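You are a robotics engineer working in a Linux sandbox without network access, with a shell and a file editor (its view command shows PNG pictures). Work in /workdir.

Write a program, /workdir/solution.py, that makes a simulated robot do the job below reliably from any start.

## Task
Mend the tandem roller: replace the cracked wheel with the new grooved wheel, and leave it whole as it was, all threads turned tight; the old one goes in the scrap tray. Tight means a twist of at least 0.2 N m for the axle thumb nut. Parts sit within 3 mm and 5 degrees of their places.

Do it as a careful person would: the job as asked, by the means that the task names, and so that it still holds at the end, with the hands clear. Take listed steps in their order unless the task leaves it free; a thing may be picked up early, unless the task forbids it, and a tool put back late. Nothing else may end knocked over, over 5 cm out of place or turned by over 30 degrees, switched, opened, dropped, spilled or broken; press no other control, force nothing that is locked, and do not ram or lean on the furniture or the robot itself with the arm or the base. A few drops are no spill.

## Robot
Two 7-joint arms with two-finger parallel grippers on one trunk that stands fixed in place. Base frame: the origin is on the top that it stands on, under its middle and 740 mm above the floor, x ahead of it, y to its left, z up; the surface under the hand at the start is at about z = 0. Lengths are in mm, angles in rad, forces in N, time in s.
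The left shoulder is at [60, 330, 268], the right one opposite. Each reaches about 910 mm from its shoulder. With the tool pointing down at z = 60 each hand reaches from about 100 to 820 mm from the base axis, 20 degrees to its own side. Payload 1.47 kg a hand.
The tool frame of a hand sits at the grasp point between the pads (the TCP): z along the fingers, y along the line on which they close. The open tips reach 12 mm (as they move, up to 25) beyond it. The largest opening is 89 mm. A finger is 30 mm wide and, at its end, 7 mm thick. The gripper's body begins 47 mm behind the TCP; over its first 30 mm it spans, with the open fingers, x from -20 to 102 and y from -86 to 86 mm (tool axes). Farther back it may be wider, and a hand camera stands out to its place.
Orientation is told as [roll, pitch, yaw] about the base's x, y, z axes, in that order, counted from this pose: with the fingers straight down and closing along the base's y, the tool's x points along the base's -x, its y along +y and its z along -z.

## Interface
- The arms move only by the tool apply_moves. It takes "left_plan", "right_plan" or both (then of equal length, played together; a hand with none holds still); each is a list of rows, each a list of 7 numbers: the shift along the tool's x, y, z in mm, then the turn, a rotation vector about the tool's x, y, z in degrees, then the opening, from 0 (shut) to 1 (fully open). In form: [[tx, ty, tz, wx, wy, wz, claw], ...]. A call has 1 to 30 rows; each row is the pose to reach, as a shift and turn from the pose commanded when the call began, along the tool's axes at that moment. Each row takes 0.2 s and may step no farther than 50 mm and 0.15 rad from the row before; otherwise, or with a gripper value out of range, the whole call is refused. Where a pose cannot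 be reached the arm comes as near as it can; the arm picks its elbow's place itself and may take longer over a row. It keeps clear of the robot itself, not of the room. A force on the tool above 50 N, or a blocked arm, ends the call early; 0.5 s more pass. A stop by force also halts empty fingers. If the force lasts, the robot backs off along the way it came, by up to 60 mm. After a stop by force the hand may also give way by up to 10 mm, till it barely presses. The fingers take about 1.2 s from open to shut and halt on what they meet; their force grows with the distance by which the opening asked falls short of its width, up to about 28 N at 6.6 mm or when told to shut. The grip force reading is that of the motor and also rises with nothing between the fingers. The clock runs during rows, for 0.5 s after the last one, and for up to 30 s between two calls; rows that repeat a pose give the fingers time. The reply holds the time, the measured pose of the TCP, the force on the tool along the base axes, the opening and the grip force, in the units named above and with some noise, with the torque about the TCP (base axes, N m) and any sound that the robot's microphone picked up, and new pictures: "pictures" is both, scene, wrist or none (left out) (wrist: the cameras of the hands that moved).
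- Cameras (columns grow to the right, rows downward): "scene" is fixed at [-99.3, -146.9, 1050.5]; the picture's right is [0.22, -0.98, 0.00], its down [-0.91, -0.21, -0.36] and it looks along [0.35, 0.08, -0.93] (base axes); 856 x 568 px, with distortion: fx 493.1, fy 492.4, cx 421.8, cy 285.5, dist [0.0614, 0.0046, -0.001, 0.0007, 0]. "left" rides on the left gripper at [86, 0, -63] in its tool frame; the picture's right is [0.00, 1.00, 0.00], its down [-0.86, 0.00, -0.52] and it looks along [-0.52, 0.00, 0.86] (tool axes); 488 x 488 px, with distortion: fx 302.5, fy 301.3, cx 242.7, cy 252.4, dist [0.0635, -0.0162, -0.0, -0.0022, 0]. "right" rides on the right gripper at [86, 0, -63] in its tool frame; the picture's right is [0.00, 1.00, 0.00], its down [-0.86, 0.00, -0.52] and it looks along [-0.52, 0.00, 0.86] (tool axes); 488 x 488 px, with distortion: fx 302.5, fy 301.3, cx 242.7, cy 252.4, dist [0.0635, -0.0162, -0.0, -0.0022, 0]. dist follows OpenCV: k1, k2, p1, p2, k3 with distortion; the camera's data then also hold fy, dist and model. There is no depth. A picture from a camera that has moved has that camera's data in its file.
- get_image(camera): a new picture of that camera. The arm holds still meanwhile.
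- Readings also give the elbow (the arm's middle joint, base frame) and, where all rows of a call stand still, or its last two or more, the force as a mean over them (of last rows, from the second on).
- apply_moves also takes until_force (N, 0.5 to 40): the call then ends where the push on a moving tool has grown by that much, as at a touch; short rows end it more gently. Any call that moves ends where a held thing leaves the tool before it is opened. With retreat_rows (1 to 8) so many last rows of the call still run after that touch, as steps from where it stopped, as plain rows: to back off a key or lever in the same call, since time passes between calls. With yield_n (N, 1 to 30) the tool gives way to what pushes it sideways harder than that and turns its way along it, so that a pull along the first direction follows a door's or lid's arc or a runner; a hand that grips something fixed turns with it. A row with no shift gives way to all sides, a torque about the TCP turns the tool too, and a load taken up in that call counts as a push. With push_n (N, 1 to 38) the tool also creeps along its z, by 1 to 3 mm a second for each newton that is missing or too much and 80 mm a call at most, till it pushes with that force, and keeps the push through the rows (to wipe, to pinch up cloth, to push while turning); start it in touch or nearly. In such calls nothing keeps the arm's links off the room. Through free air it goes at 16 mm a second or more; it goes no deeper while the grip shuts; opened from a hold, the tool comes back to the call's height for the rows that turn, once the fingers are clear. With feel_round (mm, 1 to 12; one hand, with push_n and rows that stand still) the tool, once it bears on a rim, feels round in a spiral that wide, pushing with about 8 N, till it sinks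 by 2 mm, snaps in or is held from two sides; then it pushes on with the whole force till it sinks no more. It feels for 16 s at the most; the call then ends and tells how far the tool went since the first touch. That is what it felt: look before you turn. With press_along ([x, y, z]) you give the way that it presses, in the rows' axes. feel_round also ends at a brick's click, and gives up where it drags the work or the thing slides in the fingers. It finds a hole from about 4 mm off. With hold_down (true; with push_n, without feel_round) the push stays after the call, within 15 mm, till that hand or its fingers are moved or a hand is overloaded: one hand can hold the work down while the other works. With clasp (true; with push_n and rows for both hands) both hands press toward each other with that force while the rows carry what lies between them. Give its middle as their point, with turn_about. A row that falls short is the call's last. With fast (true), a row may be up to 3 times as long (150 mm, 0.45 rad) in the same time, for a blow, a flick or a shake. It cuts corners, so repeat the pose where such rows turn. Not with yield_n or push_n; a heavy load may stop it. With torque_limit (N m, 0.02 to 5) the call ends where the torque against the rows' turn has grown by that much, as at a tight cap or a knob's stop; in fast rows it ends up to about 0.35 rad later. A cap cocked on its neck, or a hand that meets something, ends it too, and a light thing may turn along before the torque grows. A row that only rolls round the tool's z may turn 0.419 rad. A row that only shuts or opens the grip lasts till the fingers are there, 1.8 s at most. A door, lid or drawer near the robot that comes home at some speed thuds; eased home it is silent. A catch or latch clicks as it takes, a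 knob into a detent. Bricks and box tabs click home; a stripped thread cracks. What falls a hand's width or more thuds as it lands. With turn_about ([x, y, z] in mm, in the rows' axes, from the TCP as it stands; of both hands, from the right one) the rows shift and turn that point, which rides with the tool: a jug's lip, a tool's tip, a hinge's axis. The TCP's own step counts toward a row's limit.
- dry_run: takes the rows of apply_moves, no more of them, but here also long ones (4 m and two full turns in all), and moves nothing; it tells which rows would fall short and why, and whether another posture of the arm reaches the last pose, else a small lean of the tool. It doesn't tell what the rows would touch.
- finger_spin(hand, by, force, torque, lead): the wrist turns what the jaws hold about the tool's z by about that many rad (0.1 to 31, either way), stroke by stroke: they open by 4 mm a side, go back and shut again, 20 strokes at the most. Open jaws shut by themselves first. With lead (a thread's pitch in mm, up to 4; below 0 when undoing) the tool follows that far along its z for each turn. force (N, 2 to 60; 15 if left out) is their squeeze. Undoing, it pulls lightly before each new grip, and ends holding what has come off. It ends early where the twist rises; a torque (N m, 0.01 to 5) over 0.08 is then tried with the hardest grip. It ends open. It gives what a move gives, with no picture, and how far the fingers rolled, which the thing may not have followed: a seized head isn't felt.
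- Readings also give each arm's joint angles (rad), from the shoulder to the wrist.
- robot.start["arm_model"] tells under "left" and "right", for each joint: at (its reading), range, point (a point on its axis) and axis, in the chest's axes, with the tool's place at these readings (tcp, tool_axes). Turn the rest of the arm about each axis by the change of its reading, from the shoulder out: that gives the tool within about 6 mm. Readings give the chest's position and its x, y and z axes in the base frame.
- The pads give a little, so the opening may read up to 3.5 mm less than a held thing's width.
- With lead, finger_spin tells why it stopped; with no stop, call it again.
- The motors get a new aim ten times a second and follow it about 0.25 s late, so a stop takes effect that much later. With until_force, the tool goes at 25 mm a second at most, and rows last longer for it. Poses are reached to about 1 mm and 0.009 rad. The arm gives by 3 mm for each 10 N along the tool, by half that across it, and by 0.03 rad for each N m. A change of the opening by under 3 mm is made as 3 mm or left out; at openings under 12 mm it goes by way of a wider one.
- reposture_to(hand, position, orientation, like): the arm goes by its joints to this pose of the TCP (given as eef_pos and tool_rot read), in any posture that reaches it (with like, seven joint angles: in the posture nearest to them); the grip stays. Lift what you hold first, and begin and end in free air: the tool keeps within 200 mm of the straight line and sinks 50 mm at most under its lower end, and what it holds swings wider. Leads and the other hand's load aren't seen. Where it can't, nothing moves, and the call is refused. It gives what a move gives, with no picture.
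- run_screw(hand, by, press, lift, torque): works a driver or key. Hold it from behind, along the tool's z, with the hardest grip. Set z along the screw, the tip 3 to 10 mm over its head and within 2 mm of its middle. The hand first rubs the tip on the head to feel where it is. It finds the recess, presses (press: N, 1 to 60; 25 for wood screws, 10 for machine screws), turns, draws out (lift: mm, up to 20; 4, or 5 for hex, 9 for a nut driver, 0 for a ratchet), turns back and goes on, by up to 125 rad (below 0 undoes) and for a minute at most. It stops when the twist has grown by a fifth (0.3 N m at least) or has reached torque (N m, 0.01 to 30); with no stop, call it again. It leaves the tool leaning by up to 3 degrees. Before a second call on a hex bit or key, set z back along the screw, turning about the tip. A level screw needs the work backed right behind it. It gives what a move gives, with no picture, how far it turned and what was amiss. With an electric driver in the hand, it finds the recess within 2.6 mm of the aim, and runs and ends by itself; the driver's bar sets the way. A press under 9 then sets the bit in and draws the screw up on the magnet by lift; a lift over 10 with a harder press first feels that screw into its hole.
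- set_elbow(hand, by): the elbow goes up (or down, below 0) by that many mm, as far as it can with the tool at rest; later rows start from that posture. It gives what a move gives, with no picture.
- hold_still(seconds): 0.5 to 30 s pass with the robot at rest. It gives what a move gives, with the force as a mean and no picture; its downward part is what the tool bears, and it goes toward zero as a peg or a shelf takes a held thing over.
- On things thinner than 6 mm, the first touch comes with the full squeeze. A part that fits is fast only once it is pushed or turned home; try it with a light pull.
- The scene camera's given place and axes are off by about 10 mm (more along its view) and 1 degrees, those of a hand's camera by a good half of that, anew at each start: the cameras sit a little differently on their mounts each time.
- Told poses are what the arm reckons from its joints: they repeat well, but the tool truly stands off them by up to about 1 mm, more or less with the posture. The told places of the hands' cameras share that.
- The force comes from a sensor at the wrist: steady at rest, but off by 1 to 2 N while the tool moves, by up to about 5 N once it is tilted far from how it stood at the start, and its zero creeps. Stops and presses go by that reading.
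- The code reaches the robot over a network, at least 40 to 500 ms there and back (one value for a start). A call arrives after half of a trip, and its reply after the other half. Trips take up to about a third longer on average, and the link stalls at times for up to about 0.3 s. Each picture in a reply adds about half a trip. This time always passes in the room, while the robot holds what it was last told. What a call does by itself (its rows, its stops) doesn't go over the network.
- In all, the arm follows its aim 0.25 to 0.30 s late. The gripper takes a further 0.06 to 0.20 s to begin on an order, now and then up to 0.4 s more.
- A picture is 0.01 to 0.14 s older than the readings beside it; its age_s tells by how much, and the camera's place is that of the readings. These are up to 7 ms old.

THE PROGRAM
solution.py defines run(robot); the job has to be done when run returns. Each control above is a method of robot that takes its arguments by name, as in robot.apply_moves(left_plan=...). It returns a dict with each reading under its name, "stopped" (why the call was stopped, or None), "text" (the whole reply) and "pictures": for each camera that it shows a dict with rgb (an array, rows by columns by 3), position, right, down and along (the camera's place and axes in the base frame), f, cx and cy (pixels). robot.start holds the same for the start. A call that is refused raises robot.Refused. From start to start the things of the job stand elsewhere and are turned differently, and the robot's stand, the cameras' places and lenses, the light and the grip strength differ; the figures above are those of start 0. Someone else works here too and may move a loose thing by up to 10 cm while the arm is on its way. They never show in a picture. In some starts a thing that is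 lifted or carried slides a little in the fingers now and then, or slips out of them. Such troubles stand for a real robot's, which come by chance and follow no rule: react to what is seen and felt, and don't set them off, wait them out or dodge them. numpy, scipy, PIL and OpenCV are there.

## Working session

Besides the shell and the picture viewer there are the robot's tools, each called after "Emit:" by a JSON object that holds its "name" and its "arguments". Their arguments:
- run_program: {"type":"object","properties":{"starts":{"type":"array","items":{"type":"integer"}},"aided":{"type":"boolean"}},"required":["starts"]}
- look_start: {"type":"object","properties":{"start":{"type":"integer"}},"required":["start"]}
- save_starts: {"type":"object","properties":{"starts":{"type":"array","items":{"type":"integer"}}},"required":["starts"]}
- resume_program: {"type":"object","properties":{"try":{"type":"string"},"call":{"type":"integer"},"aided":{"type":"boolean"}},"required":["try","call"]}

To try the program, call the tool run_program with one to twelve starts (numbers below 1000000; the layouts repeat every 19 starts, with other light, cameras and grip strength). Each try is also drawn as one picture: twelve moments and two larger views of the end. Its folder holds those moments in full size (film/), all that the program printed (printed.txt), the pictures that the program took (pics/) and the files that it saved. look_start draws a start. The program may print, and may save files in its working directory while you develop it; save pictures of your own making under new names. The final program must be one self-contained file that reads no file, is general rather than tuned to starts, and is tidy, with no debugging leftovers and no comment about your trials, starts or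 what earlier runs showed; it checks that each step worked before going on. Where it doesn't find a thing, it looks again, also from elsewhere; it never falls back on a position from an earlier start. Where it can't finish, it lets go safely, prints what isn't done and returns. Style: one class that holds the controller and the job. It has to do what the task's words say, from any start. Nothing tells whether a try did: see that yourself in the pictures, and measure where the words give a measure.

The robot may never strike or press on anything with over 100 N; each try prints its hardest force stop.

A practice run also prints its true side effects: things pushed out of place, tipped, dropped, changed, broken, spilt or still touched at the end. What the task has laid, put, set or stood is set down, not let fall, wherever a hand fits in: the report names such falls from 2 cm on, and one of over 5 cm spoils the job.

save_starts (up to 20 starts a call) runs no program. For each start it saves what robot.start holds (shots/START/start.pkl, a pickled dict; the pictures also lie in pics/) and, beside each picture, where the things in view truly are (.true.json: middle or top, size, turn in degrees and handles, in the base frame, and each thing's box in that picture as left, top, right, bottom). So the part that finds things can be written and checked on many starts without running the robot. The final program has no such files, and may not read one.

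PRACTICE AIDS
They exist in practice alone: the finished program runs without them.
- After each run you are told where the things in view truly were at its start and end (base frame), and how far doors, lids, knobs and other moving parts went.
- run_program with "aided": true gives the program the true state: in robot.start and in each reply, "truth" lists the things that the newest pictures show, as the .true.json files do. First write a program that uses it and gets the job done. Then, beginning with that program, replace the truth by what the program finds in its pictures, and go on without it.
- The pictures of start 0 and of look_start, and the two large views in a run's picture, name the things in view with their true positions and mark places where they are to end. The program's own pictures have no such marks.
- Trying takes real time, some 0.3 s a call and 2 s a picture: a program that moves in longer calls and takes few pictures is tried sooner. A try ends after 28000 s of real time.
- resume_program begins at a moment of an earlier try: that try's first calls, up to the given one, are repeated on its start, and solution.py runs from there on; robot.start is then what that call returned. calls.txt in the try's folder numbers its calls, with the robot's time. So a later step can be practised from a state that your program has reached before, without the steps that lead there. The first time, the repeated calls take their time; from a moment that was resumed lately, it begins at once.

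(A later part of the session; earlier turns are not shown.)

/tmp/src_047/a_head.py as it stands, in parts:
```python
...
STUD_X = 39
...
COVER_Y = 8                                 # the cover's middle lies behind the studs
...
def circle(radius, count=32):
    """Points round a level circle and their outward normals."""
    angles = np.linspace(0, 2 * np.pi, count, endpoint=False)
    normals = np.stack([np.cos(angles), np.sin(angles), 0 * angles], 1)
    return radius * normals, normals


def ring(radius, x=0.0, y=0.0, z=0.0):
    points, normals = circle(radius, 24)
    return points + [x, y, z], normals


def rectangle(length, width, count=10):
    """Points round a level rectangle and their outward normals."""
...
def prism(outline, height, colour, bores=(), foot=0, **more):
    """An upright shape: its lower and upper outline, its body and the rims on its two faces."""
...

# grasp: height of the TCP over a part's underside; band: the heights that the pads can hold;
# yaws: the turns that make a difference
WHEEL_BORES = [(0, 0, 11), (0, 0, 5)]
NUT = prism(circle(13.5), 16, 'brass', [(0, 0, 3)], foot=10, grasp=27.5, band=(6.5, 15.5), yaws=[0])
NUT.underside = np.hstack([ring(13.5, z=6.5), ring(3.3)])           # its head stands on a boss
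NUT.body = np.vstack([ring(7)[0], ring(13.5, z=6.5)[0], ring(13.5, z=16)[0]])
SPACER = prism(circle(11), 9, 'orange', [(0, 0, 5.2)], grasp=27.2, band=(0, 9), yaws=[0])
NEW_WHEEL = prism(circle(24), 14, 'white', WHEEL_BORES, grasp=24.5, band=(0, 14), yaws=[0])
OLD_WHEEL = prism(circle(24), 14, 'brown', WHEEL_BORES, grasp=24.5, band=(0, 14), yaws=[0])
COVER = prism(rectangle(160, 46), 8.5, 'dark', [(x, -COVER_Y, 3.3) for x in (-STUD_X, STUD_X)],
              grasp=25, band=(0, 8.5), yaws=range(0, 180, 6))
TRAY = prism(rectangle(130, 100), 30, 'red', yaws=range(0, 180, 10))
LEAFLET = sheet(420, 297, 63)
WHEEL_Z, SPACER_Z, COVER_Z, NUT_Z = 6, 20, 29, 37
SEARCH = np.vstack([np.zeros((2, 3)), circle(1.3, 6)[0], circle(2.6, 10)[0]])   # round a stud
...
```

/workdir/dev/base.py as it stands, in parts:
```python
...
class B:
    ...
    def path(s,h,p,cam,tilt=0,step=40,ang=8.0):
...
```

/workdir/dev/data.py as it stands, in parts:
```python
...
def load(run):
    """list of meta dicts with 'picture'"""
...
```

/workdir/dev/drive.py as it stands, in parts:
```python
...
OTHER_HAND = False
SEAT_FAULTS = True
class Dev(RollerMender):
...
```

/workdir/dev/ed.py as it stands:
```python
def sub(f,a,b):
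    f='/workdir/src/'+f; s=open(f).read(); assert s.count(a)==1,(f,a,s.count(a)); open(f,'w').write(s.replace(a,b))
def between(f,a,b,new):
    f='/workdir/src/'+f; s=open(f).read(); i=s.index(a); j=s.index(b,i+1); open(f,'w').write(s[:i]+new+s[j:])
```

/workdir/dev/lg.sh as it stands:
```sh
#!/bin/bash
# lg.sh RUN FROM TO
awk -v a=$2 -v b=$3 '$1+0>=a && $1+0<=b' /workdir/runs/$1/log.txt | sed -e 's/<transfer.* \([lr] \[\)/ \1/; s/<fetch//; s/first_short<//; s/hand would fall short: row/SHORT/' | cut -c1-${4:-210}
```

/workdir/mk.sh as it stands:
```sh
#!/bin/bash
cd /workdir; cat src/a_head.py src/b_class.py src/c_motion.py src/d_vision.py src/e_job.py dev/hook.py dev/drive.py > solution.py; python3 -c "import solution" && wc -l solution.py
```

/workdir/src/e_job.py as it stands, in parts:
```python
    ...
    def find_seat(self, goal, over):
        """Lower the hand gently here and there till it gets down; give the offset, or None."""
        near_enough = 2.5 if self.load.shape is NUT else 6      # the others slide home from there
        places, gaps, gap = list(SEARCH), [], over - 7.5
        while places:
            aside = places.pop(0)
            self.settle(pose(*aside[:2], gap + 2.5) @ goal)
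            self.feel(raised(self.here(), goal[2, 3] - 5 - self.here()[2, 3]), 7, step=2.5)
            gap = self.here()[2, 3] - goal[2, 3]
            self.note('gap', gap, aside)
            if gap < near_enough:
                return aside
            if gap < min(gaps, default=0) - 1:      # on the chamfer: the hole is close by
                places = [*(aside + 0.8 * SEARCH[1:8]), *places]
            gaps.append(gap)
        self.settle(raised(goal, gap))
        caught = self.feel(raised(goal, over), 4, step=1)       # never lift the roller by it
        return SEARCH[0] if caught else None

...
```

```bash
cd /workdir && sed -i 's/^SEAT_FAULTS = True/SEAT_FAULTS = False/' dev/drive.py && ./mk.sh; for s in 1 2 14; do echo "== $s"; grep "##" runs/049_start$s/log.txt | sed -n '/hold new/,$p' | grep -v -e truth -e recognise -e spot -e grip | awk '{ if ($4=="gap") printf "%s ",$5; else print "\n"$1,$4,$5,$6,$7,$8,$9,$10,$11}' | tr -s '\n' | cut -c1-200; done
```

```text
1714 solution.py
== 1

256 hold new wheel     
3.90 
273 hold spacer      
28.80 28.40 28.60 28.50 28.50 28.30 28.40 28.50 28.40 28.40 28.20 28.10 28.10 26.80 8.80 8.70 9.30 9.80 8.60 8.30 8.30 8.40 8.70 9.80 8.10 8.00 3.50 
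382 hold cover      
4.10 
400 hold thumb nut     
3.80 3.80 3.80 3.90 3.80 3.80 3.70 3.70 3.50 3.10 3.40 3.60 3.30 3.20 3.30 3.50 3.10 4.80 
488 TROUBLE thumb nut it does not go down
508 located astray <588.1 263.5 0.0 y2.1 l0.0> 
514 hold thumb nut     
0.30 
562 ran down 6.02     
570 twist 0.30 4     
581 hold thumb nut     
5.20 5.00 4.90 4.40 4.40 4.10 3.60 3.60 3.10 3.10 3.20 3.60 3.60 3.70 -1.50 
670 ran down 6.02     
677 twist 0.31 2     
693 inspect cover [[2.37, 0.85], [1.29, 0.80], [1.97, 0.74]]
693 inspect thumb nut [[1.37, 0.98], [0.57, 1.00], [0.99,
693 inspect thumb nut [[1.33, 1.00], [0.93, 1.00], [0.67,
== 2

300 hold new wheel     
3.50 
318 hold spacer      
28.30 28.30 28.10 28.20 28.10 27.80 27.60 27.80 27.30 27.20 27.10 27.40 27.60 26.50 25.10 18.30 12.80 8.90 9.30 8.80 9.50 9.90 7.70 7.40 7.30 7.40 7.40 7.40 6.80 6.90 6.60 6.90 7.20 7.50 8.00 6.80 6.5
499 hold cover      
4.10 
518 hold thumb nut     
3.80 3.30 5.40 5.50 2.60 2.60 2.10 
584 ran down 6.10     
594 twist 0.31 6     
604 hold thumb nut     
5.10 4.90 4.90 4.50 4.60 4.80 4.50 4.50 4.30 4.10 4.10 4.30 4.20 4.10 4.00 4.20 4.00 3.70 
675 TROUBLE thumb nut it does not go down
695 located astray <265.1 -38.4 0.0 y2.1 l0.0> 
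701 hold thumb nut     
0.10 
740 ran down 6.04     
759 twist 0.28 15     
776 inspect cover [[1.22, 0.75], [0.63, 0.85], [0.81, 0.83]]
776 inspect thumb nut [[0.19, 0.98], [0.37, 1.00], [0.29,
776 inspect thumb nut [[0.60, 0.99], [0.33, 1.00], [0.56,
== 14

261 hold new wheel     
3.50 
282 hold spacer      
287 TROUBLE spacer it left the fingers  
301 located astray <473.2 -111.0 0.0 y0.9 l0.0> 
308 hold spacer      
313 TROUBLE spacer it slid in the fingers 
334 located astray <489.9 -125.0 0.0 y1.2 l0.0> 
344 hold spacer      
27.30 27.40 27.30 27.30 26.80 26.60 26.50 26.80 26.40 26.30 26.40 25.90 25.70 25.40 6.70 7.50 7.20 8.70 6.40 5.90 
435 hold cover      
4.00 
457 hold thumb nut     
3.70 3.50 3.00 3.00 2.70 2.70 2.40 
528 ran down 6.07     
536 twist 0.30 4     
550 hold thumb nut     
4.90 5.10 4.80 4.70 4.60 4.70 4.60 4.30 4.20 3.90 4.00 4.10 3.80 3.70 3.70 3.60 3.40 3.10 
619 TROUBLE thumb nut it does not go down
642 located astray <388.4 -263.3 0.0 y7.8 l0.0> 
652 hold thumb nut     
0.10 
697 ran down 6.05     
711 twist 0.32 8     
727 inspect cover [[0.90, 0.80], [0.43, 0.80], [2.27, 0.74]]
727 inspect thumb nut [[0.37, 1.00], [0.43, 0.99], [0.28,
727 inspect thumb nut [[0.84, 1.00], [0.34, 1.00], [0.76,
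```

```bash
cd /workdir && python3 - <<'EOF'
import sys
sys.path.insert(0,'dev')
from ed import *
between('a_head.py',"# grasp: height of the TCP","TRAY = prism(",'''# grasp: height of the TCP over a part's underside; band: the heights that the pads can hold;
# on_seat: this near to its seat it has passed all that can stop it; yaws: turns that differ
NUT = prism(circle(13.5), 16, 'brass', [(0, 0, 3)], foot=10,
            grasp=27.5, band=(6.5, 15.5), on_seat=2.5, yaws=[0])
NUT.underside = np.hstack([ring(13.5, z=6.5), ring(3.3)])           # its head stands on a boss
NUT.body = np.vstack([ring(7)[0], ring(13.5, z=6.5)[0], ring(13.5, z=16)[0]])
SPACER = prism(circle(11), 9, 'orange', [(0, 0, 5.2)],
               grasp=27.2, band=(0, 9), on_seat=3.5, yaws=[0])
NEW_WHEEL, OLD_WHEEL = (prism(circle(24), 14, colour, [(0, 0, 11), (0, 0, 5)],
                              grasp=24.5, band=(0, 14), on_seat=6, yaws=[0])
                        for colour in ('white', 'brown'))
COVER = prism(rectangle(160, 46), 8.5, 'dark', [(x, -COVER_Y, 3.3) for x in (-STUD_X, STUD_X)],
              grasp=25, band=(0, 8.5), on_seat=6, yaws=range(0, 180, 6))
''')
sub('e_job.py',"        near_enough = 2.5 if self.load.shape is NUT else 6      # the others slide home from there\n","")
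sub('e_job.py',"if gap < near_enough:","if gap < self.load.shape.on_seat:")
EOF
grep -n WHEEL_BORES src/*.py dev/drive.py; ./mk.sh; python3 dev/lint.py; head -5 dev/drive.py
```

```text
1715 solution.py
unused methods []
unused globals []
DROPS = {}
BIAS = 0
COVER_DROPS = 0
OTHER_HAND = False
SEAT_FAULTS = False
```

Emit:
{"name": "run_program", "arguments": {"starts": [200013,211111,222223,233339,244445,255557,266663,277789,288899,299993,311117,322229]}}

```text
start 200013: the program ran to its end; ended at 864 s after 574 calls; force stops 0; side effects: none; picture: runs/050_start200013/film.png
truly, at the start (base frame, mm): grooved wheel middle [317.0, 239.0, 7.0], turned 117.0 degrees; grooved wheel middle [135.0, 61.0, 13.0], turned -90.0 degrees; carriage cover middle [143.0, 100.0, 34.0], turned -90.0 degrees; axle thumb nut middle [135.0, 139.0, 45.0], turned -90.0 degrees; axle thumb nut middle [135.0, 61.0, 45.0], turned -90.0 degrees; cracked wheel middle [135.0, 139.0, 13.0], turned -90.0 degrees; leaflet middle [494.0, 183.0, 133.0], turned -85.0 degrees; short offcut middle [755.0, -146.0, 422.0], turned 88.0 degrees; short offcut middle [820.0, -134.0, 422.0], turned 89.0 degrees; tandem roller carriage middle [143.0, 100.0, 24.0], turned -90.0 degrees
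truly, at the end (base frame, mm): grooved wheel middle [135.0, 139.0, 13.0], turned 171.0 degrees; carriage cover middle [143.0, 99.0, 33.0], turned -91.0 degrees; axle thumb nut middle [135.0, 139.0, 45.0], turned 17.0 degrees; axle thumb nut middle [135.0, 61.0, 45.0], turned -126.0 degrees; cracked wheel middle [121.0, -187.0, 11.0], turned -94.0 degrees; scrap tray top [120.0, -199.0, 4.0], turned -90.0 degrees; spline coil middle [850.0, 515.0, 484.0], turned 73.0 degrees; spline coil middle [850.0, 515.0, 434.0], turned 85.0 degrees
The roller is mended, and the cracked wheel lies in the scrap tray.
p p p p p p p p p p p p p p p 351:spacer:it left the fingers p tw0.34 tw0.33

start 211111: the program ran to its end; ended at 694 s after 459 calls; force stops 0; side effects: none; picture: runs/050_start211111/film.png
truly, at the start (base frame, mm): grooved wheel middle [269.0, 237.0, 7.0], turned 64.0 degrees; grooved wheel middle [185.0, 61.0, 13.0], turned -90.0 degrees; carriage cover middle [193.0, 100.0, 34.0], turned -90.0 degrees; axle thumb nut middle [185.0, 139.0, 45.0], turned -90.0 degrees; axle thumb nut middle [185.0, 61.0, 45.0], turned -90.0 degrees; cracked wheel middle [185.0, 139.0, 13.0], turned -90.0 degrees; scrap tray top [170.0, -200.0, 4.0], turned -90.0 degrees; leaflet middle [517.0, 10.0, 133.0], turned -89.0 degrees; tandem roller carriage middle [193.0, 100.0, 24.0], turned -90.0 degrees; short offcut middle [805.0, -146.0, 422.0], turned 88.0 degrees; scrap tray middle [170.0, -200.0, 15.0], turned -90.0 degrees
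truly, at the end (base frame, mm): grooved wheel middle [186.0, 139.0, 13.0], turned 58.0 degrees; grooved wheel middle [185.0, 61.0, 13.0], turned -92.0 degrees; carriage cover middle [193.0, 101.0, 33.0], turned -90.0 degrees; axle thumb nut middle [185.0, 139.0, 45.0], turned -60.0 degrees; axle thumb nut middle [185.0, 61.0, 45.0], turned -106.0 degrees; cracked wheel middle [170.0, -201.0, 11.0], turned -90.0 degrees; scrap tray top [170.0, -200.0, 4.0], turned -90.0 degrees; short offcut middle [805.0, -146.0, 422.0], turned 88.0 degrees; gasket reel middle [900.0, -400.0, 464.0], turned 94.0 degrees
The roller is mended, and the cracked wheel lies in the scrap tray.
p p p tw0.30 p p p tw0.32

start 222223: the program ran to its end; ended at 1045 s after 770 calls; force stops 0; side effects: none; picture: runs/050_start222223/film.png
truly, at the start (base frame, mm): grooved wheel middle [139.0, 586.0, 7.0], turned 158.0 degrees; grooved wheel middle [185.0, 211.0, 13.0], turned -90.0 degrees; carriage cover middle [193.0, 250.0, 34.0], turned -90.0 degrees; axle thumb nut middle [185.0, 289.0, 45.0], turned -90.0 degrees; axle thumb nut middle [185.0, 211.0, 45.0], turned -90.0 degrees; cracked wheel middle [185.0, 289.0, 13.0], turned -90.0 degrees; scrap tray top [170.0, -50.0, 4.0], turned -90.0 degrees; leaflet middle [469.0, 329.0, 133.0], turned -78.0 degrees; scrap tray middle [170.0, -50.0, 15.0], turned -90.0 degrees; tandem roller carriage middle [193.0, 250.0, 24.0], turned -90.0 degrees
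truly, at the end (base frame, mm): grooved wheel middle [185.0, 289.0, 13.0], turned 87.0 degrees; grooved wheel middle [185.0, 211.0, 13.0], turned -91.0 degrees; carriage cover middle [193.0, 249.0, 33.0], turned -90.0 degrees; axle thumb nut middle [185.0, 289.0, 45.0], turned -77.0 degrees; axle thumb nut middle [185.0, 211.0, 45.0], turned -146.0 degrees; cracked wheel middle [169.0, -50.0, 11.0], turned -90.0 degrees; scrap tray top [170.0, -50.0, 4.0], turned -90.0 degrees; leaflet middle [469.0, 329.0, 133.0], turned -78.0 degrees
The roller is mended, and the cracked wheel lies in the scrap tray.
486:thumb :the fingers did not close on it tw0.30 tw0.31

start 233339: the program ran to its end; ended at 774 s after 509 calls; force stops 0; side effects: none; picture: runs/050_start233339/film.png
truly, at the start (base frame, mm): grooved wheel middle [317.0, 239.0, 7.0], turned 117.0 degrees; grooved wheel middle [135.0, 61.0, 13.0], turned -90.0 degrees; carriage cover middle [143.0, 100.0, 34.0], turned -90.0 degrees; axle thumb nut middle [135.0, 139.0, 45.0], turned -90.0 degrees; axle thumb nut middle [135.0, 61.0, 45.0], turned -90.0 degrees; cracked wheel middle [135.0, 139.0, 13.0], turned -90.0 degrees; scrap tray top [120.0, -200.0, 4.0], turned -90.0 degrees; short offcut middle [755.0, -146.0, 422.0], turned 88.0 degrees; leaflet middle [494.0, 183.0, 133.0], turned -85.0 degrees
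truly, at the end (base frame, mm): grooved wheel middle [135.0, 139.0, 13.0], turned 97.0 degrees; grooved wheel middle [135.0, 61.0, 13.0], turned -90.0 degrees; carriage cover middle [143.0, 100.0, 33.0], turned -90.0 degrees; axle thumb nut middle [135.0, 139.0, 45.0], turned 19.0 degrees; axle thumb nut middle [135.0, 61.0, 45.0], turned 138.0 degrees; cracked wheel middle [120.0, -190.0, 11.0], turned -96.0 degrees; scrap tray top [120.0, -198.0, 4.0], turned -90.0 degrees; short offcut middle [755.0, -146.0, 422.0], turned 88.0 degrees; spline coil middle [850.0, 515.0, 434.0], turned 85.0 degrees
The roller is mended, and the cracked wheel lies in the scrap tray.
265:new wh:it left the fingers tw0.29 p p p p p tw0.34

start 244445: the program ran to its end; ended at 874 s after 483 calls; force stops 0; side effects: none; picture: runs/050_start244445/film.png
truly, at the start (base frame, mm): grooved wheel middle [323.0, 131.0, 7.0], turned -101.0 degrees; grooved wheel middle [235.0, -189.0, 13.0], turned -90.0 degrees; carriage cover middle [243.0, -150.0, 34.0], turned -90.0 degrees; axle thumb nut middle [235.0, -111.0, 45.0], turned -90.0 degrees; axle thumb nut middle [235.0, -189.0, 45.0], turned -90.0 degrees; cracked wheel middle [235.0, -111.0, 13.0], turned -90.0 degrees; leaflet middle [561.0, -165.0, 133.0], turned -87.0 degrees; tandem roller carriage middle [243.0, -150.0, 24.0], turned -90.0 degrees; scrap tray middle [220.0, -450.0, 15.0], turned -90.0 degrees
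truly, at the end (base frame, mm): grooved wheel middle [235.0, -111.0, 13.0], turned -69.0 degrees; grooved wheel middle [235.0, -189.0, 13.0], turned -90.0 degrees; carriage cover middle [243.0, -151.0, 33.0], turned -90.0 degrees; axle thumb nut middle [235.0, -111.0, 45.0], turned -76.0 degrees; axle thumb nut middle [235.0, -189.0, 45.0], turned -37.0 degrees; cracked wheel middle [219.0, -462.0, 11.0], turned -90.0 degrees; scrap tray top [220.0, -450.0, 4.0], turned -90.0 degrees
The roller is mended, and the cracked wheel lies in the scrap tray.
262:new wh:the fingers met something on the w tw0.30 tw0.34

start 255557: the program ran to its end; ended at 777 s after 487 calls; force stops 0; side effects: none; picture: runs/050_start255557/film.png
truly, at the start (base frame, mm): grooved wheel middle [609.0, -55.0, 7.0], turned 27.0 degrees; spacer collar middle [589.0, 65.0, 25.0], turned 180.0 degrees; grooved wheel middle [511.0, 65.0, 13.0], turned 180.0 degrees; spacer collar middle [511.0, 65.0, 25.0], turned 180.0 degrees; carriage cover middle [550.0, 57.0, 34.0], turned 180.0 degrees; axle thumb nut middle [589.0, 65.0, 45.0], turned 180.0 degrees; axle thumb nut middle [511.0, 65.0, 45.0], turned 180.0 degrees; cracked wheel middle [589.0, 65.0, 13.0], turned 180.0 degrees; leaflet middle [674.0, -222.0, 133.0], turned -175.0 degrees; tandem roller carriage middle [550.0, 57.0, 24.0], turned 180.0 degrees; scrap tray middle [250.0, 80.0, 15.0], turned 180.0 degrees; short offcut middle [304.0, -555.0, 422.0], turned -2.0 degrees
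truly, at the end (base frame, mm): grooved wheel middle [589.0, 65.0, 13.0], turned -58.0 degrees; spacer collar middle [589.0, 65.0, 25.0], turned 164.0 degrees; grooved wheel middle [511.0, 65.0, 13.0], turned 179.0 degrees; spacer collar middle [511.0, 65.0, 25.0], turned 179.0 degrees; carriage cover middle [550.0, 57.0, 33.0], turned 179.0 degrees; axle thumb nut middle [589.0, 65.0, 45.0], turned 164.0 degrees; axle thumb nut middle [511.0, 65.0, 45.0], turned -42.0 degrees; cracked wheel middle [247.0, 81.0, 11.0], turned 1.0 degrees; scrap tray top [250.0, 80.0, 4.0], turned 180.0 degrees; short offcut middle [304.0, -555.0, 422.0], turned -2.0 degrees; short offcut middle [316.0, -620.0, 422.0], turned -1.0 degrees; short offcut middle [303.0, -685.0, 422.0], turned 3.0 degrees
The roller is mended, and the cracked wheel lies in the scrap tray.
138:thumb :it left the fingers tw0.31 p tw0.30

start 266663: the program ran to its end; ended at 736 s after 452 calls; force stops 0; side effects: none; picture: runs/050_start266663/film.png
truly, at the start (base frame, mm): grooved wheel middle [659.0, -30.0, 7.0], turned 15.0 degrees; grooved wheel middle [511.0, 65.0, 13.0], turned 180.0 degrees; carriage cover middle [550.0, 57.0, 34.0], turned 180.0 degrees; axle thumb nut middle [589.0, 65.0, 45.0], turned 180.0 degrees; axle thumb nut middle [511.0, 65.0, 45.0], turned 180.0 degrees; cracked wheel middle [589.0, 65.0, 13.0], turned 180.0 degrees; scrap tray top [250.0, 80.0, 4.0], turned 180.0 degrees; tandem roller carriage middle [550.0, 57.0, 24.0], turned 180.0 degrees; scrap tray middle [250.0, 80.0, 15.0], turned 180.0 degrees; leaflet middle [686.0, -231.0, 133.0], turned -180.0 degrees
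truly, at the end (base frame, mm): grooved wheel middle [589.0, 65.0, 13.0], turned -44.0 degrees; grooved wheel middle [511.0, 65.0, 13.0], turned 180.0 degrees; carriage cover middle [550.0, 56.0, 33.0], turned 179.0 degrees; axle thumb nut middle [589.0, 65.0, 45.0], turned -153.0 degrees; axle thumb nut middle [511.0, 65.0, 45.0], turned -42.0 degrees; cracked wheel middle [249.0, 80.0, 11.0], turned 1.0 degrees; scrap tray top [250.0, 80.0, 4.0], turned 180.0 degrees; short offcut middle [304.0, -555.0, 422.0], turned -2.0 degrees
The roller is mended, and the cracked wheel lies in the scrap tray.
tw0.31 tw0.29

start 277789: the program ran to its end; ended at 691 s after 475 calls; force stops 0; side effects: none; picture: runs/050_start277789/film.png
truly, at the start (base frame, mm): grooved wheel middle [66.0, 173.0, 7.0], turned 85.0 degrees; grooved wheel middle [185.0, 61.0, 13.0], turned -90.0 degrees; carriage cover middle [193.0, 100.0, 34.0], turned -90.0 degrees; axle thumb nut middle [185.0, 139.0, 45.0], turned -90.0 degrees; axle thumb nut middle [185.0, 61.0, 45.0], turned -90.0 degrees; cracked wheel middle [185.0, 139.0, 13.0], turned -90.0 degrees; scrap tray top [170.0, -200.0, 4.0], turned -90.0 degrees; leaflet middle [535.0, 32.0, 133.0], turned -81.0 degrees; tandem roller carriage middle [193.0, 100.0, 24.0], turned -90.0 degrees
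truly, at the end (base frame, mm): grooved wheel middle [185.0, 139.0, 13.0], turned 132.0 degrees; grooved wheel middle [185.0, 61.0, 13.0], turned -87.0 degrees; carriage cover middle [192.0, 100.0, 33.0], turned -90.0 degrees; axle thumb nut middle [185.0, 139.0, 45.0], turned -98.0 degrees; axle thumb nut middle [185.0, 61.0, 45.0], turned -68.0 degrees; cracked wheel middle [170.0, -186.0, 11.0], turned -89.0 degrees; scrap tray top [170.0, -200.0, 4.0], turned -90.0 degrees
The roller is mended, and the cracked wheel lies in the scrap tray.
tw0.33 tw0.29

start 288899: the simulator could not run this start; take another

start 299993: the program ran to its end; ended at 729 s after 456 calls; force stops 0; side effects: none; picture: runs/050_start299993/film.png
truly, at the start (base frame, mm): grooved wheel middle [269.0, 237.0, 7.0], turned 64.0 degrees; grooved wheel middle [185.0, 61.0, 13.0], turned -90.0 degrees; carriage cover middle [193.0, 100.0, 34.0], turned -90.0 degrees; axle thumb nut middle [185.0, 139.0, 45.0], turned -90.0 degrees; axle thumb nut middle [185.0, 61.0, 45.0], turned -90.0 degrees; cracked wheel middle [185.0, 139.0, 13.0], turned -90.0 degrees; scrap tray top [170.0, -200.0, 4.0], turned -90.0 degrees; leaflet middle [517.0, 10.0, 133.0], turned -89.0 degrees; tandem roller carriage middle [193.0, 100.0, 24.0], turned -90.0 degrees; scrap tray middle [170.0, -200.0, 15.0], turned -90.0 degrees
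truly, at the end (base frame, mm): grooved wheel middle [185.0, 138.0, 13.0], turned 58.0 degrees; grooved wheel middle [185.0, 60.0, 13.0], turned -89.0 degrees; carriage cover middle [192.0, 100.0, 33.0], turned -90.0 degrees; axle thumb nut middle [185.0, 139.0, 45.0], turned 175.0 degrees; axle thumb nut middle [185.0, 61.0, 45.0], turned -93.0 degrees; cracked wheel middle [170.0, -200.0, 11.0], turned -90.0 degrees; scrap tray top [170.0, -200.0, 4.0], turned -90.0 degrees
The roller is mended, and the cracked wheel lies in the scrap tray.
tw0.32 tw0.32

start 311117: the program ran to its end; ended at 709 s after 474 calls; force stops 0; side effects: none; picture: runs/050_start311117/film.png
truly, at the start (base frame, mm): grooved wheel middle [703.0, 144.0, 7.0], turned 60.0 degrees; grooved wheel middle [511.0, 65.0, 13.0], turned 180.0 degrees; carriage cover middle [550.0, 57.0, 34.0], turned 180.0 degrees; axle thumb nut middle [589.0, 65.0, 45.0], turned 180.0 degrees; axle thumb nut middle [511.0, 65.0, 45.0], turned 180.0 degrees; cracked wheel middle [589.0, 65.0, 13.0], turned 180.0 degrees; leaflet middle [648.0, -177.0, 133.0], turned 164.0 degrees; scrap tray middle [250.0, 80.0, 15.0], turned 180.0 degrees; tandem roller carriage middle [550.0, 57.0, 24.0], turned 180.0 degrees
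truly, at the end (base frame, mm): grooved wheel middle [589.0, 65.0, 13.0], turned -15.0 degrees; grooved wheel middle [511.0, 65.0, 13.0], turned 180.0 degrees; carriage cover middle [550.0, 57.0, 33.0], turned 180.0 degrees; axle thumb nut middle [589.0, 65.0, 45.0], turned -157.0 degrees; axle thumb nut middle [511.0, 65.0, 45.0], turned -44.0 degrees; cracked wheel middle [248.0, 81.0, 11.0], turned 0.0 degrees; scrap tray top [250.0, 80.0, 4.0], turned 180.0 degrees; short offcut middle [304.0, -555.0, 422.0], turned -2.0 degrees
The roller is mended, and the cracked wheel lies in the scrap tray.
tw0.30 tw0.27

start 322229: the program ran to its end; ended at 703 s after 479 calls; force stops 0; side effects: none; picture: runs/050_start322229/film.png
truly, at the start (base frame, mm): grooved wheel middle [767.0, 147.0, 7.0], turned -7.0 degrees; spacer collar middle [589.0, 65.0, 25.0], turned 180.0 degrees; grooved wheel middle [511.0, 65.0, 13.0], turned 180.0 degrees; spacer collar middle [511.0, 65.0, 25.0], turned 180.0 degrees; carriage cover middle [550.0, 57.0, 34.0], turned 180.0 degrees; axle thumb nut middle [589.0, 65.0, 45.0], turned 180.0 degrees; axle thumb nut middle [511.0, 65.0, 45.0], turned 180.0 degrees; cracked wheel middle [589.0, 65.0, 13.0], turned 180.0 degrees; scrap tray top [250.0, 80.0, 4.0], turned 180.0 degrees; leaflet middle [555.0, -172.0, 133.0], turned -173.0 degrees; scrap tray middle [250.0, 80.0, 15.0], turned 180.0 degrees; tandem roller carriage middle [550.0, 57.0, 24.0], turned 180.0 degrees; short offcut middle [304.0, -555.0, 422.0], turned -2.0 degrees
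truly, at the end (base frame, mm): grooved wheel middle [589.0, 65.0, 13.0], turned -44.0 degrees; spacer collar middle [589.0, 65.0, 25.0], turned -165.0 degrees; grooved wheel middle [511.0, 65.0, 13.0], turned -179.0 degrees; spacer collar middle [511.0, 65.0, 25.0], turned -179.0 degrees; carriage cover middle [550.0, 57.0, 33.0], turned 179.0 degrees; axle thumb nut middle [589.0, 65.0, 45.0], turned -158.0 degrees; axle thumb nut middle [511.0, 65.0, 45.0], turned -42.0 degrees; cracked wheel middle [251.0, 79.0, 11.0], turned 1.0 degrees; scrap tray top [250.0, 80.0, 4.0], turned 180.0 degrees; short offcut middle [304.0, -555.0, 422.0], turned -2.0 degrees; short offcut middle [316.0, -620.0, 422.0], turned -1.0 degrees; short offcut middle [303.0, -685.0, 422.0], turned 3.0 degrees
The roller is mended, and the cracked wheel lies in the scrap tray.
tw0.30 tw0.32
```

```bash
cd /workdir; cp -r src /tmp/src_050; ls runs | grep 050_ | tr '\n' ' '; echo; ls runs/050_start288899 2>/dev/null; grep "##" runs/050_start200013/log.txt | sed -n '1,5p;/hold cracked/,/hold cover/p' | cut -c1-130
```

```text
050_start200013 050_start211111 050_start222223 050_start233339 050_start244445 050_start255557 050_start266663 050_start277789 050_start299993 050_start311117 050_start322229 
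41 50.0 ## leaflet <403.6 172.6 0.0 y-84.5 l0.0> 22.58
82 88.2 ## calibrate 18 [4.17, -2.03, -3.07, -0.39, 0.01, -0.07, 5.51, -14.78, -1.26] 0.25
82 88.2 ## calibrate 18 [4.18, -2.08, -3.0, -0.39, 0.01, -0.07, 0.01, 0.0, -0.02] 0.25
82 88.2 ## leaflet <403.0 172.8 0.0 y-84.4 l0.0> 25.46
87 97.7 ## on roller brass <135.5 138.7 37.0 y-89.9 l0.0> 1.00
232 352.9 ## hold cracked wheel
240 362.7 ## recognise red <121.2 -200.9 0.0 y90.2 l0.0> 0.79
252 378.4 ## recognise red <122.4 -199.8 -0.0 y89.8 l0.0> 0.99
252 378.4 ## scrapped [[0.58, <120.4 -189.8 4.0 y0.0 l0.0>]]
256 383.2 ## recognise white <317.5 239.0 0.0 y0.0 l0.0> 0.96
263 393.2 ## hold new wheel
268 398.6 ## grip 0.09 0.41 0.85
271 406.2 ## gap 0.10 [0.0, 0.0, 0.0]
277 412.5 ## recognise orange <256.1 -20.4 0.0 y0.0 l0.0> 1.00
280 417.5 ## hold spacer
285 423.6 ## grip 0.18 0.51 0.64
288 429.7 ## gap 5.10 [0.0, 0.0, 0.0]
290 432.4 ## gap 4.90 [0.0, 0.0, 0.0]
293 436.1 ## gap 5.20 [1.3, 0.0, 0.0]
298 441.8 ## gap 5.00 [0.65, 1.13, 0.0]
301 445.5 ## gap 5.10 [-0.65, 1.13, 0.0]
306 451.4 ## gap 5.10 [-1.3, 0.0, 0.0]
310 456.3 ## gap 5.10 [-0.65, -1.13, 0.0]
315 462.3 ## gap 5.10 [0.65, -1.13, 0.0]
320 467.9 ## gap 5.10 [2.6, 0.0, 0.0]
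325 473.9 ## gap 5.50 [2.1, 1.53, 0.0]
330 479.9 ## gap 5.50 [0.8, 2.47, 0.0]
335 486.0 ## gap 5.30 [-0.8, 2.47, 0.0]
340 491.9 ## gap 5.60 [-2.1, 1.53, 0.0]
345 497.9 ## gap 5.60 [-2.6, 0.0, 0.0]
350 503.8 ## gap 5.70 [-2.1, -1.53, 0.0]
351 504.9 ## TROUBLE spacer it left the fingers
365 520.9 ## spot orange <134.8 137.6 27.9 y-177.3 l176.7> 1.16 511
365 520.9 ## located roller <135.6 138.8 20.0 y-89.9 l0.0>
369 530.0 ## on roller orange <135.2 137.8 20.0 y-89.9 l0.0> 0.78
375 538.1 ## hold spacer
380 543.5 ## grip -0.58 0.50 0.59
382 549.0 ## gap -0.40 [0.0, 0.0, 0.0]
388 555.5 ## recognise dark <220.8 184.3 0.0 y-90.0 l0.0> 0.57
389 555.5 ## odd [<220.8 187.3 27.9 y90.0 l0.0>] 60.00 2.93
394 564.5 ## hold cover
```

```bash
cd /workdir && dev/lg.sh 050_start200013 244 275 175 | grep -v " dry "; echo; dev/lg.sh 050_start244445 255 264 175 | grep -v " dry "; awk '$1>262' runs/050_start244445/log.txt | grep -m1 located
```

```text
244 367.5 set_el travel<lay<scrap<step_with r [124.0, -184.4, 78.2] yaw 0.4 lean 13.3 F [0.1, 0.3, 0.1] Tz 0.0 w 47.6 g 27.1 q [0.9, -0.8, 0.3, 3.1, 0.2, 1.0, 1.0] right hand 
245 369.9 apply_ feel<lay<scrap<step_with r [123.5, -184.2, 46.1] yaw -0.1 lean 12.8 F [0.3, 0.0, 0.0] Tz 0.01 w 47.6 g 27.6 q [0.9, -0.6, 0.3, 3.1, 0.3, 0.8, 1.0]
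246 372.4 apply_ feel<lay<scrap<step_with r [123.4, -183.8, 34.0] yaw 0.4 lean 12.8 F [0.3, 0.0, 0.6] Tz 0.0 w 47.6 g 26.8 q [0.9, -0.5, 0.3, 3.1, 0.3, 0.8, 1.0] stopped in ro
247 374.0 apply_ jaws<let_go<lay<scrap r [123.4, -183.6, 34.0] yaw 0.5 lean 13.4 F [0.1, -0.1, 0.5] Tz 0.01 w 53.6 g 0.2 q [0.9, -0.5, 0.4, 3.1, 0.3, 0.8, 1.0]
248 375.3 apply_ follow<let_go<lay<scrap r [123.0, -184.4, 79.2] yaw 0.4 lean 13.4 F [0.4, 0.3, 0.4] Tz 0.0 w 53.6 g 0.0 q [0.9, -0.8, 0.3, 3.1, 0.2, 1.1, 1.0]
251 378.4 apply_ follow<travel<view_tray<check_scrapped r [135.7, -170.7, 123.1] yaw 64.5 lean 14.8 F [0.1, 0.2, 0.2] Tz 0.01 w 53.6 g 0.0 q [1.1, -0.7, 0.0, 2.9, 0.0, 1.2, -0
252 378.4 pic right look<look<view_tray<check_scrapped
252 378.4 ## recognise red <122.4 -199.8 -0.0 y89.8 l0.0> 0.99
252 378.4 ## scrapped [[0.58, <120.4 -189.8 4.0 y0.0 l0.0>]]
255 383.2 apply_ follow<travel<approach<take r [322.2, 246.7, 83.9] yaw -54.5 lean 0.3 F [-0.3, 0.6, 0.0] Tz 0.02 w 75.7 g 0.0 q [1.1, 0.7, 0.0, 1.4, -0.0, 1.0, 2.1]
256 383.2 pic right look<look<approach<take
256 383.2 ## recognise white <317.5 239.0 0.0 y0.0 l0.0> 0.96
257 384.9 apply_ follow<settle<take<step_with r [317.4, 238.5, 46.0] yaw -54.5 lean 0.3 F [0.2, 0.9, 0.2] Tz 0.01 w 75.7 g 0.2 q [1.1, 0.7, 0.0, 1.5, -0.0, 0.9, 2.1]
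258 386.8 apply_ feel<take<step_with<step_with r [317.1, 239.8, 24.7] yaw -54.4 lean 0.3 F [0.1, 0.6, 0.3] Tz 0.02 w 75.7 g 0.2 q [1.1, 0.8, 0.0, 1.5, -0.0, 0.8, 2.1]
259 387.9 apply_ follow<settle<take<step_with r [317.1, 239.6, 24.6] yaw -54.4 lean 0.3 F [-0.1, 0.6, 0.4] Tz 0.02 w 75.7 g 0.0 q [1.1, 0.8, 0.0, 1.5, -0.0, 0.8, 2.1]
260 389.0 apply_ follow<settle<take<step_with r [317.9, 238.6, 24.3] yaw -54.4 lean 0.2 F [0.3, 0.2, 0.5] Tz 0.01 w 75.7 g 0.1 q [1.1, 0.8, 0.0, 1.5, -0.0, 0.8, 2.1]
261 390.1 apply_ follow<settle<take<step_with r [317.9, 238.6, 24.3] yaw -54.4 lean 0.2 F [-0.1, 0.7, 0.4] Tz 0.01 w 75.7 g 0.1 q [1.1, 0.8, 0.0, 1.5, -0.0, 0.8, 2.1]
262 391.2 apply_ follow<settle<take<step_with r [316.9, 238.9, 24.6] yaw -54.4 lean 0.3 F [-0.4, 0.6, 0.2] Tz 0.01 w 75.7 g 0.1 q [1.1, 0.8, 0.0, 1.5, -0.0, 0.8, 2.1]
263 393.2 apply_ jaws<close_on<take<step_with r [316.9, 238.9, 24.6] yaw -54.4 lean 0.3 F [-0.1, 0.8, 0.3] Tz 0.01 w 47.1 g 27.4 q [1.1, 0.8, 0.0, 1.5, -0.0, 0.8, 2.1]
263 393.2 ## hold new wheel
264 395.3 apply_ feel<take<step_with<step_with r [316.9, 239.4, 45.1] yaw -54.4 lean 0.3 F [0.0, 0.8, -0.1] Tz 0.01 w 47.1 g 26.8 q [1.1, 0.7, 0.0, 1.5, -0.0, 0.9, 2.1]
267 398.6 apply_ follow<travel<mount_part<mount_part r [136.3, 139.2, 82.8] yaw -0.0 lean 0.3 F [0.0, 0.5, 0.1] Tz 0.02 w 47.1 g 27.1 q [1.2, 0.2, 0.3, 2.2, -0.1, 0.7, 1.5]
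268 398.6 pic right look<look<see_grip<mount_part
268 398.6 ## grip 0.09 0.41 0.85
269 400.0 apply_ follow<settle<find_seat<find_seat r [135.8, 138.5, 77.9] yaw -0.0 lean 0.3 F [-0.2, 0.7, 0.0] Tz 0.01 w 47.1 g 27.3 q [1.2, 0.3, 0.3, 2.2, -0.1, 0.7, 1.5]
270 401.1 apply_ follow<settle<find_seat<find_seat r [135.6, 138.9, 77.8] yaw 0.1 lean 0.2 F [0.0, 0.6, -0.1] Tz 0.01 w 47.1 g 27.4 q [1.2, 0.2, 0.3, 2.2, -0.1, 0.7, 1.5]
271 406.2 apply_ feel<find_seat<find_seat<mount_part r [135.2, 139.2, 30.7] yaw 0.1 lean 0.2 F [0.1, 0.2, 1.0] Tz 0.01 w 47.1 g 27.4 q [1.2, 0.4, 0.2, 2.2, -0.2, 0.6, 1.5] sto
271 406.2 ## gap 0.10 [0.0, 0.0, 0.0]
272 407.5 apply_ jaws<let_go<mount_part<mount_part r [135.2, 139.2, 30.6] yaw 0.1 lean 0.2 F [0.3, 0.5, 0.3] Tz 0.01 w 60.5 g 0.0 q [1.2, 0.4, 0.2, 2.2, -0.2, 0.6, 1.5]
273 408.8 apply_ follow<let_go<mount_part<mount_part r [135.0, 139.2, 76.1] yaw 0.1 lean 0.3 F [-0.1, 0.5, 0.3] Tz 0.01 w 60.5 g 0.2 q [1.2, 0.3, 0.3, 2.2, -0.1, 0.7, 1.5]

255 445.4 pic right look<look<view_tray<check_scrapped
255 445.4 ## recognise red <220.2 -450.3 0.0 y89.9 l0.0> 0.99
255 445.4 ## scrapped [[0.84, <218.2 -460.3 4.0 y0.0 l0.0>]]
258 453.9 apply_ follow<travel<approach<take r [331.3, 101.8, 86.1] yaw -43.3 lean 0.1 F [-0.5, -0.2, 0.0] Tz -0.01 w 75.9 g 0.0 q [0.5, 0.4, 0.6, 2.1, -0.3, 0.8, 2.0]
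259 455.2 apply_ follow<travel<approach<take r [309.4, 126.2, 84.8] yaw -43.8 lean 0.1 F [-0.3, -0.4, -0.3] Tz -0.01 w 75.9 g 0.0 q [0.5, 0.4, 0.6, 2.0, -0.3, 0.8, 2.0]
260 455.2 pic right look<look<approach<take
260 455.2 ## recognise white <322.9 130.7 0.0 y0.0 l0.0> 1.00
261 457.5 apply_ follow<settle<take<step_with r [322.9, 130.4, 46.8] yaw -43.8 lean 0.1 F [0.1, -0.2, -0.5] Tz -0.01 w 75.9 g 0.0 q [0.6, 0.5, 0.5, 2.0, -0.4, 0.7, 2.1]
262 459.9 apply_ feel<take<step_with<step_with r [324.1, 131.9, 30.4] yaw -43.8 lean 0.7 F [-0.2, -0.4, 0.5] Tz 0.0 w 75.9 g 0.1 q [0.6, 0.6, 0.5, 2.0, -0.4, 0.7, 2.1] stopped
262 459.9 ## TROUBLE new wheel the fingers met something on the way down
263 463.9 apply_ feel<back_off r [323.6, 131.4, 89.3] yaw -43.9 lean 0.2 F [-0.3, -0.1, -0.1] Tz 0.0 w 75.9 g 0.1 q [0.5, 0.4, 0.6, 2.0, -0.3, 0.8, 2.0]
288 496.4 ## located astray <376.4 171.0 0.0 y-119.8 l0.0>
```

```bash
cd /workdir && ls && wc -l src/*.py && cat mk.sh && cat mkfinal.py
```

```text
dev
mk.sh
mkfinal.py
pics
runs
shots
solution.py
src
start0
v
  193 src/a_head.py
   27 src/b_class.py
  264 src/c_motion.py
  249 src/d_vision.py
  861 src/e_job.py
 1594 total
#!/bin/bash
cd /workdir; cat src/a_head.py src/b_class.py src/c_motion.py src/d_vision.py src/e_job.py dev/hook.py dev/drive.py > solution.py; python3 -c "import solution" && wc -l solution.py
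import re,sys
src=''.join(open(f'src/{n}.py').read() for n in ('a_head','b_class','c_motion','d_vision','e_job'))
src=src[:src.index('\n    def note(self')]
src=''.join(l for l in src.splitlines(True) if not l.lstrip().startswith('self.note('))
src+='\n\ndef run(robot):\n    RollerMender(robot).mend()\n'
assert 'note(' not in src
open(sys.argv[1] if len(sys.argv)>1 else 'final_preview.py','w').write(src)
```

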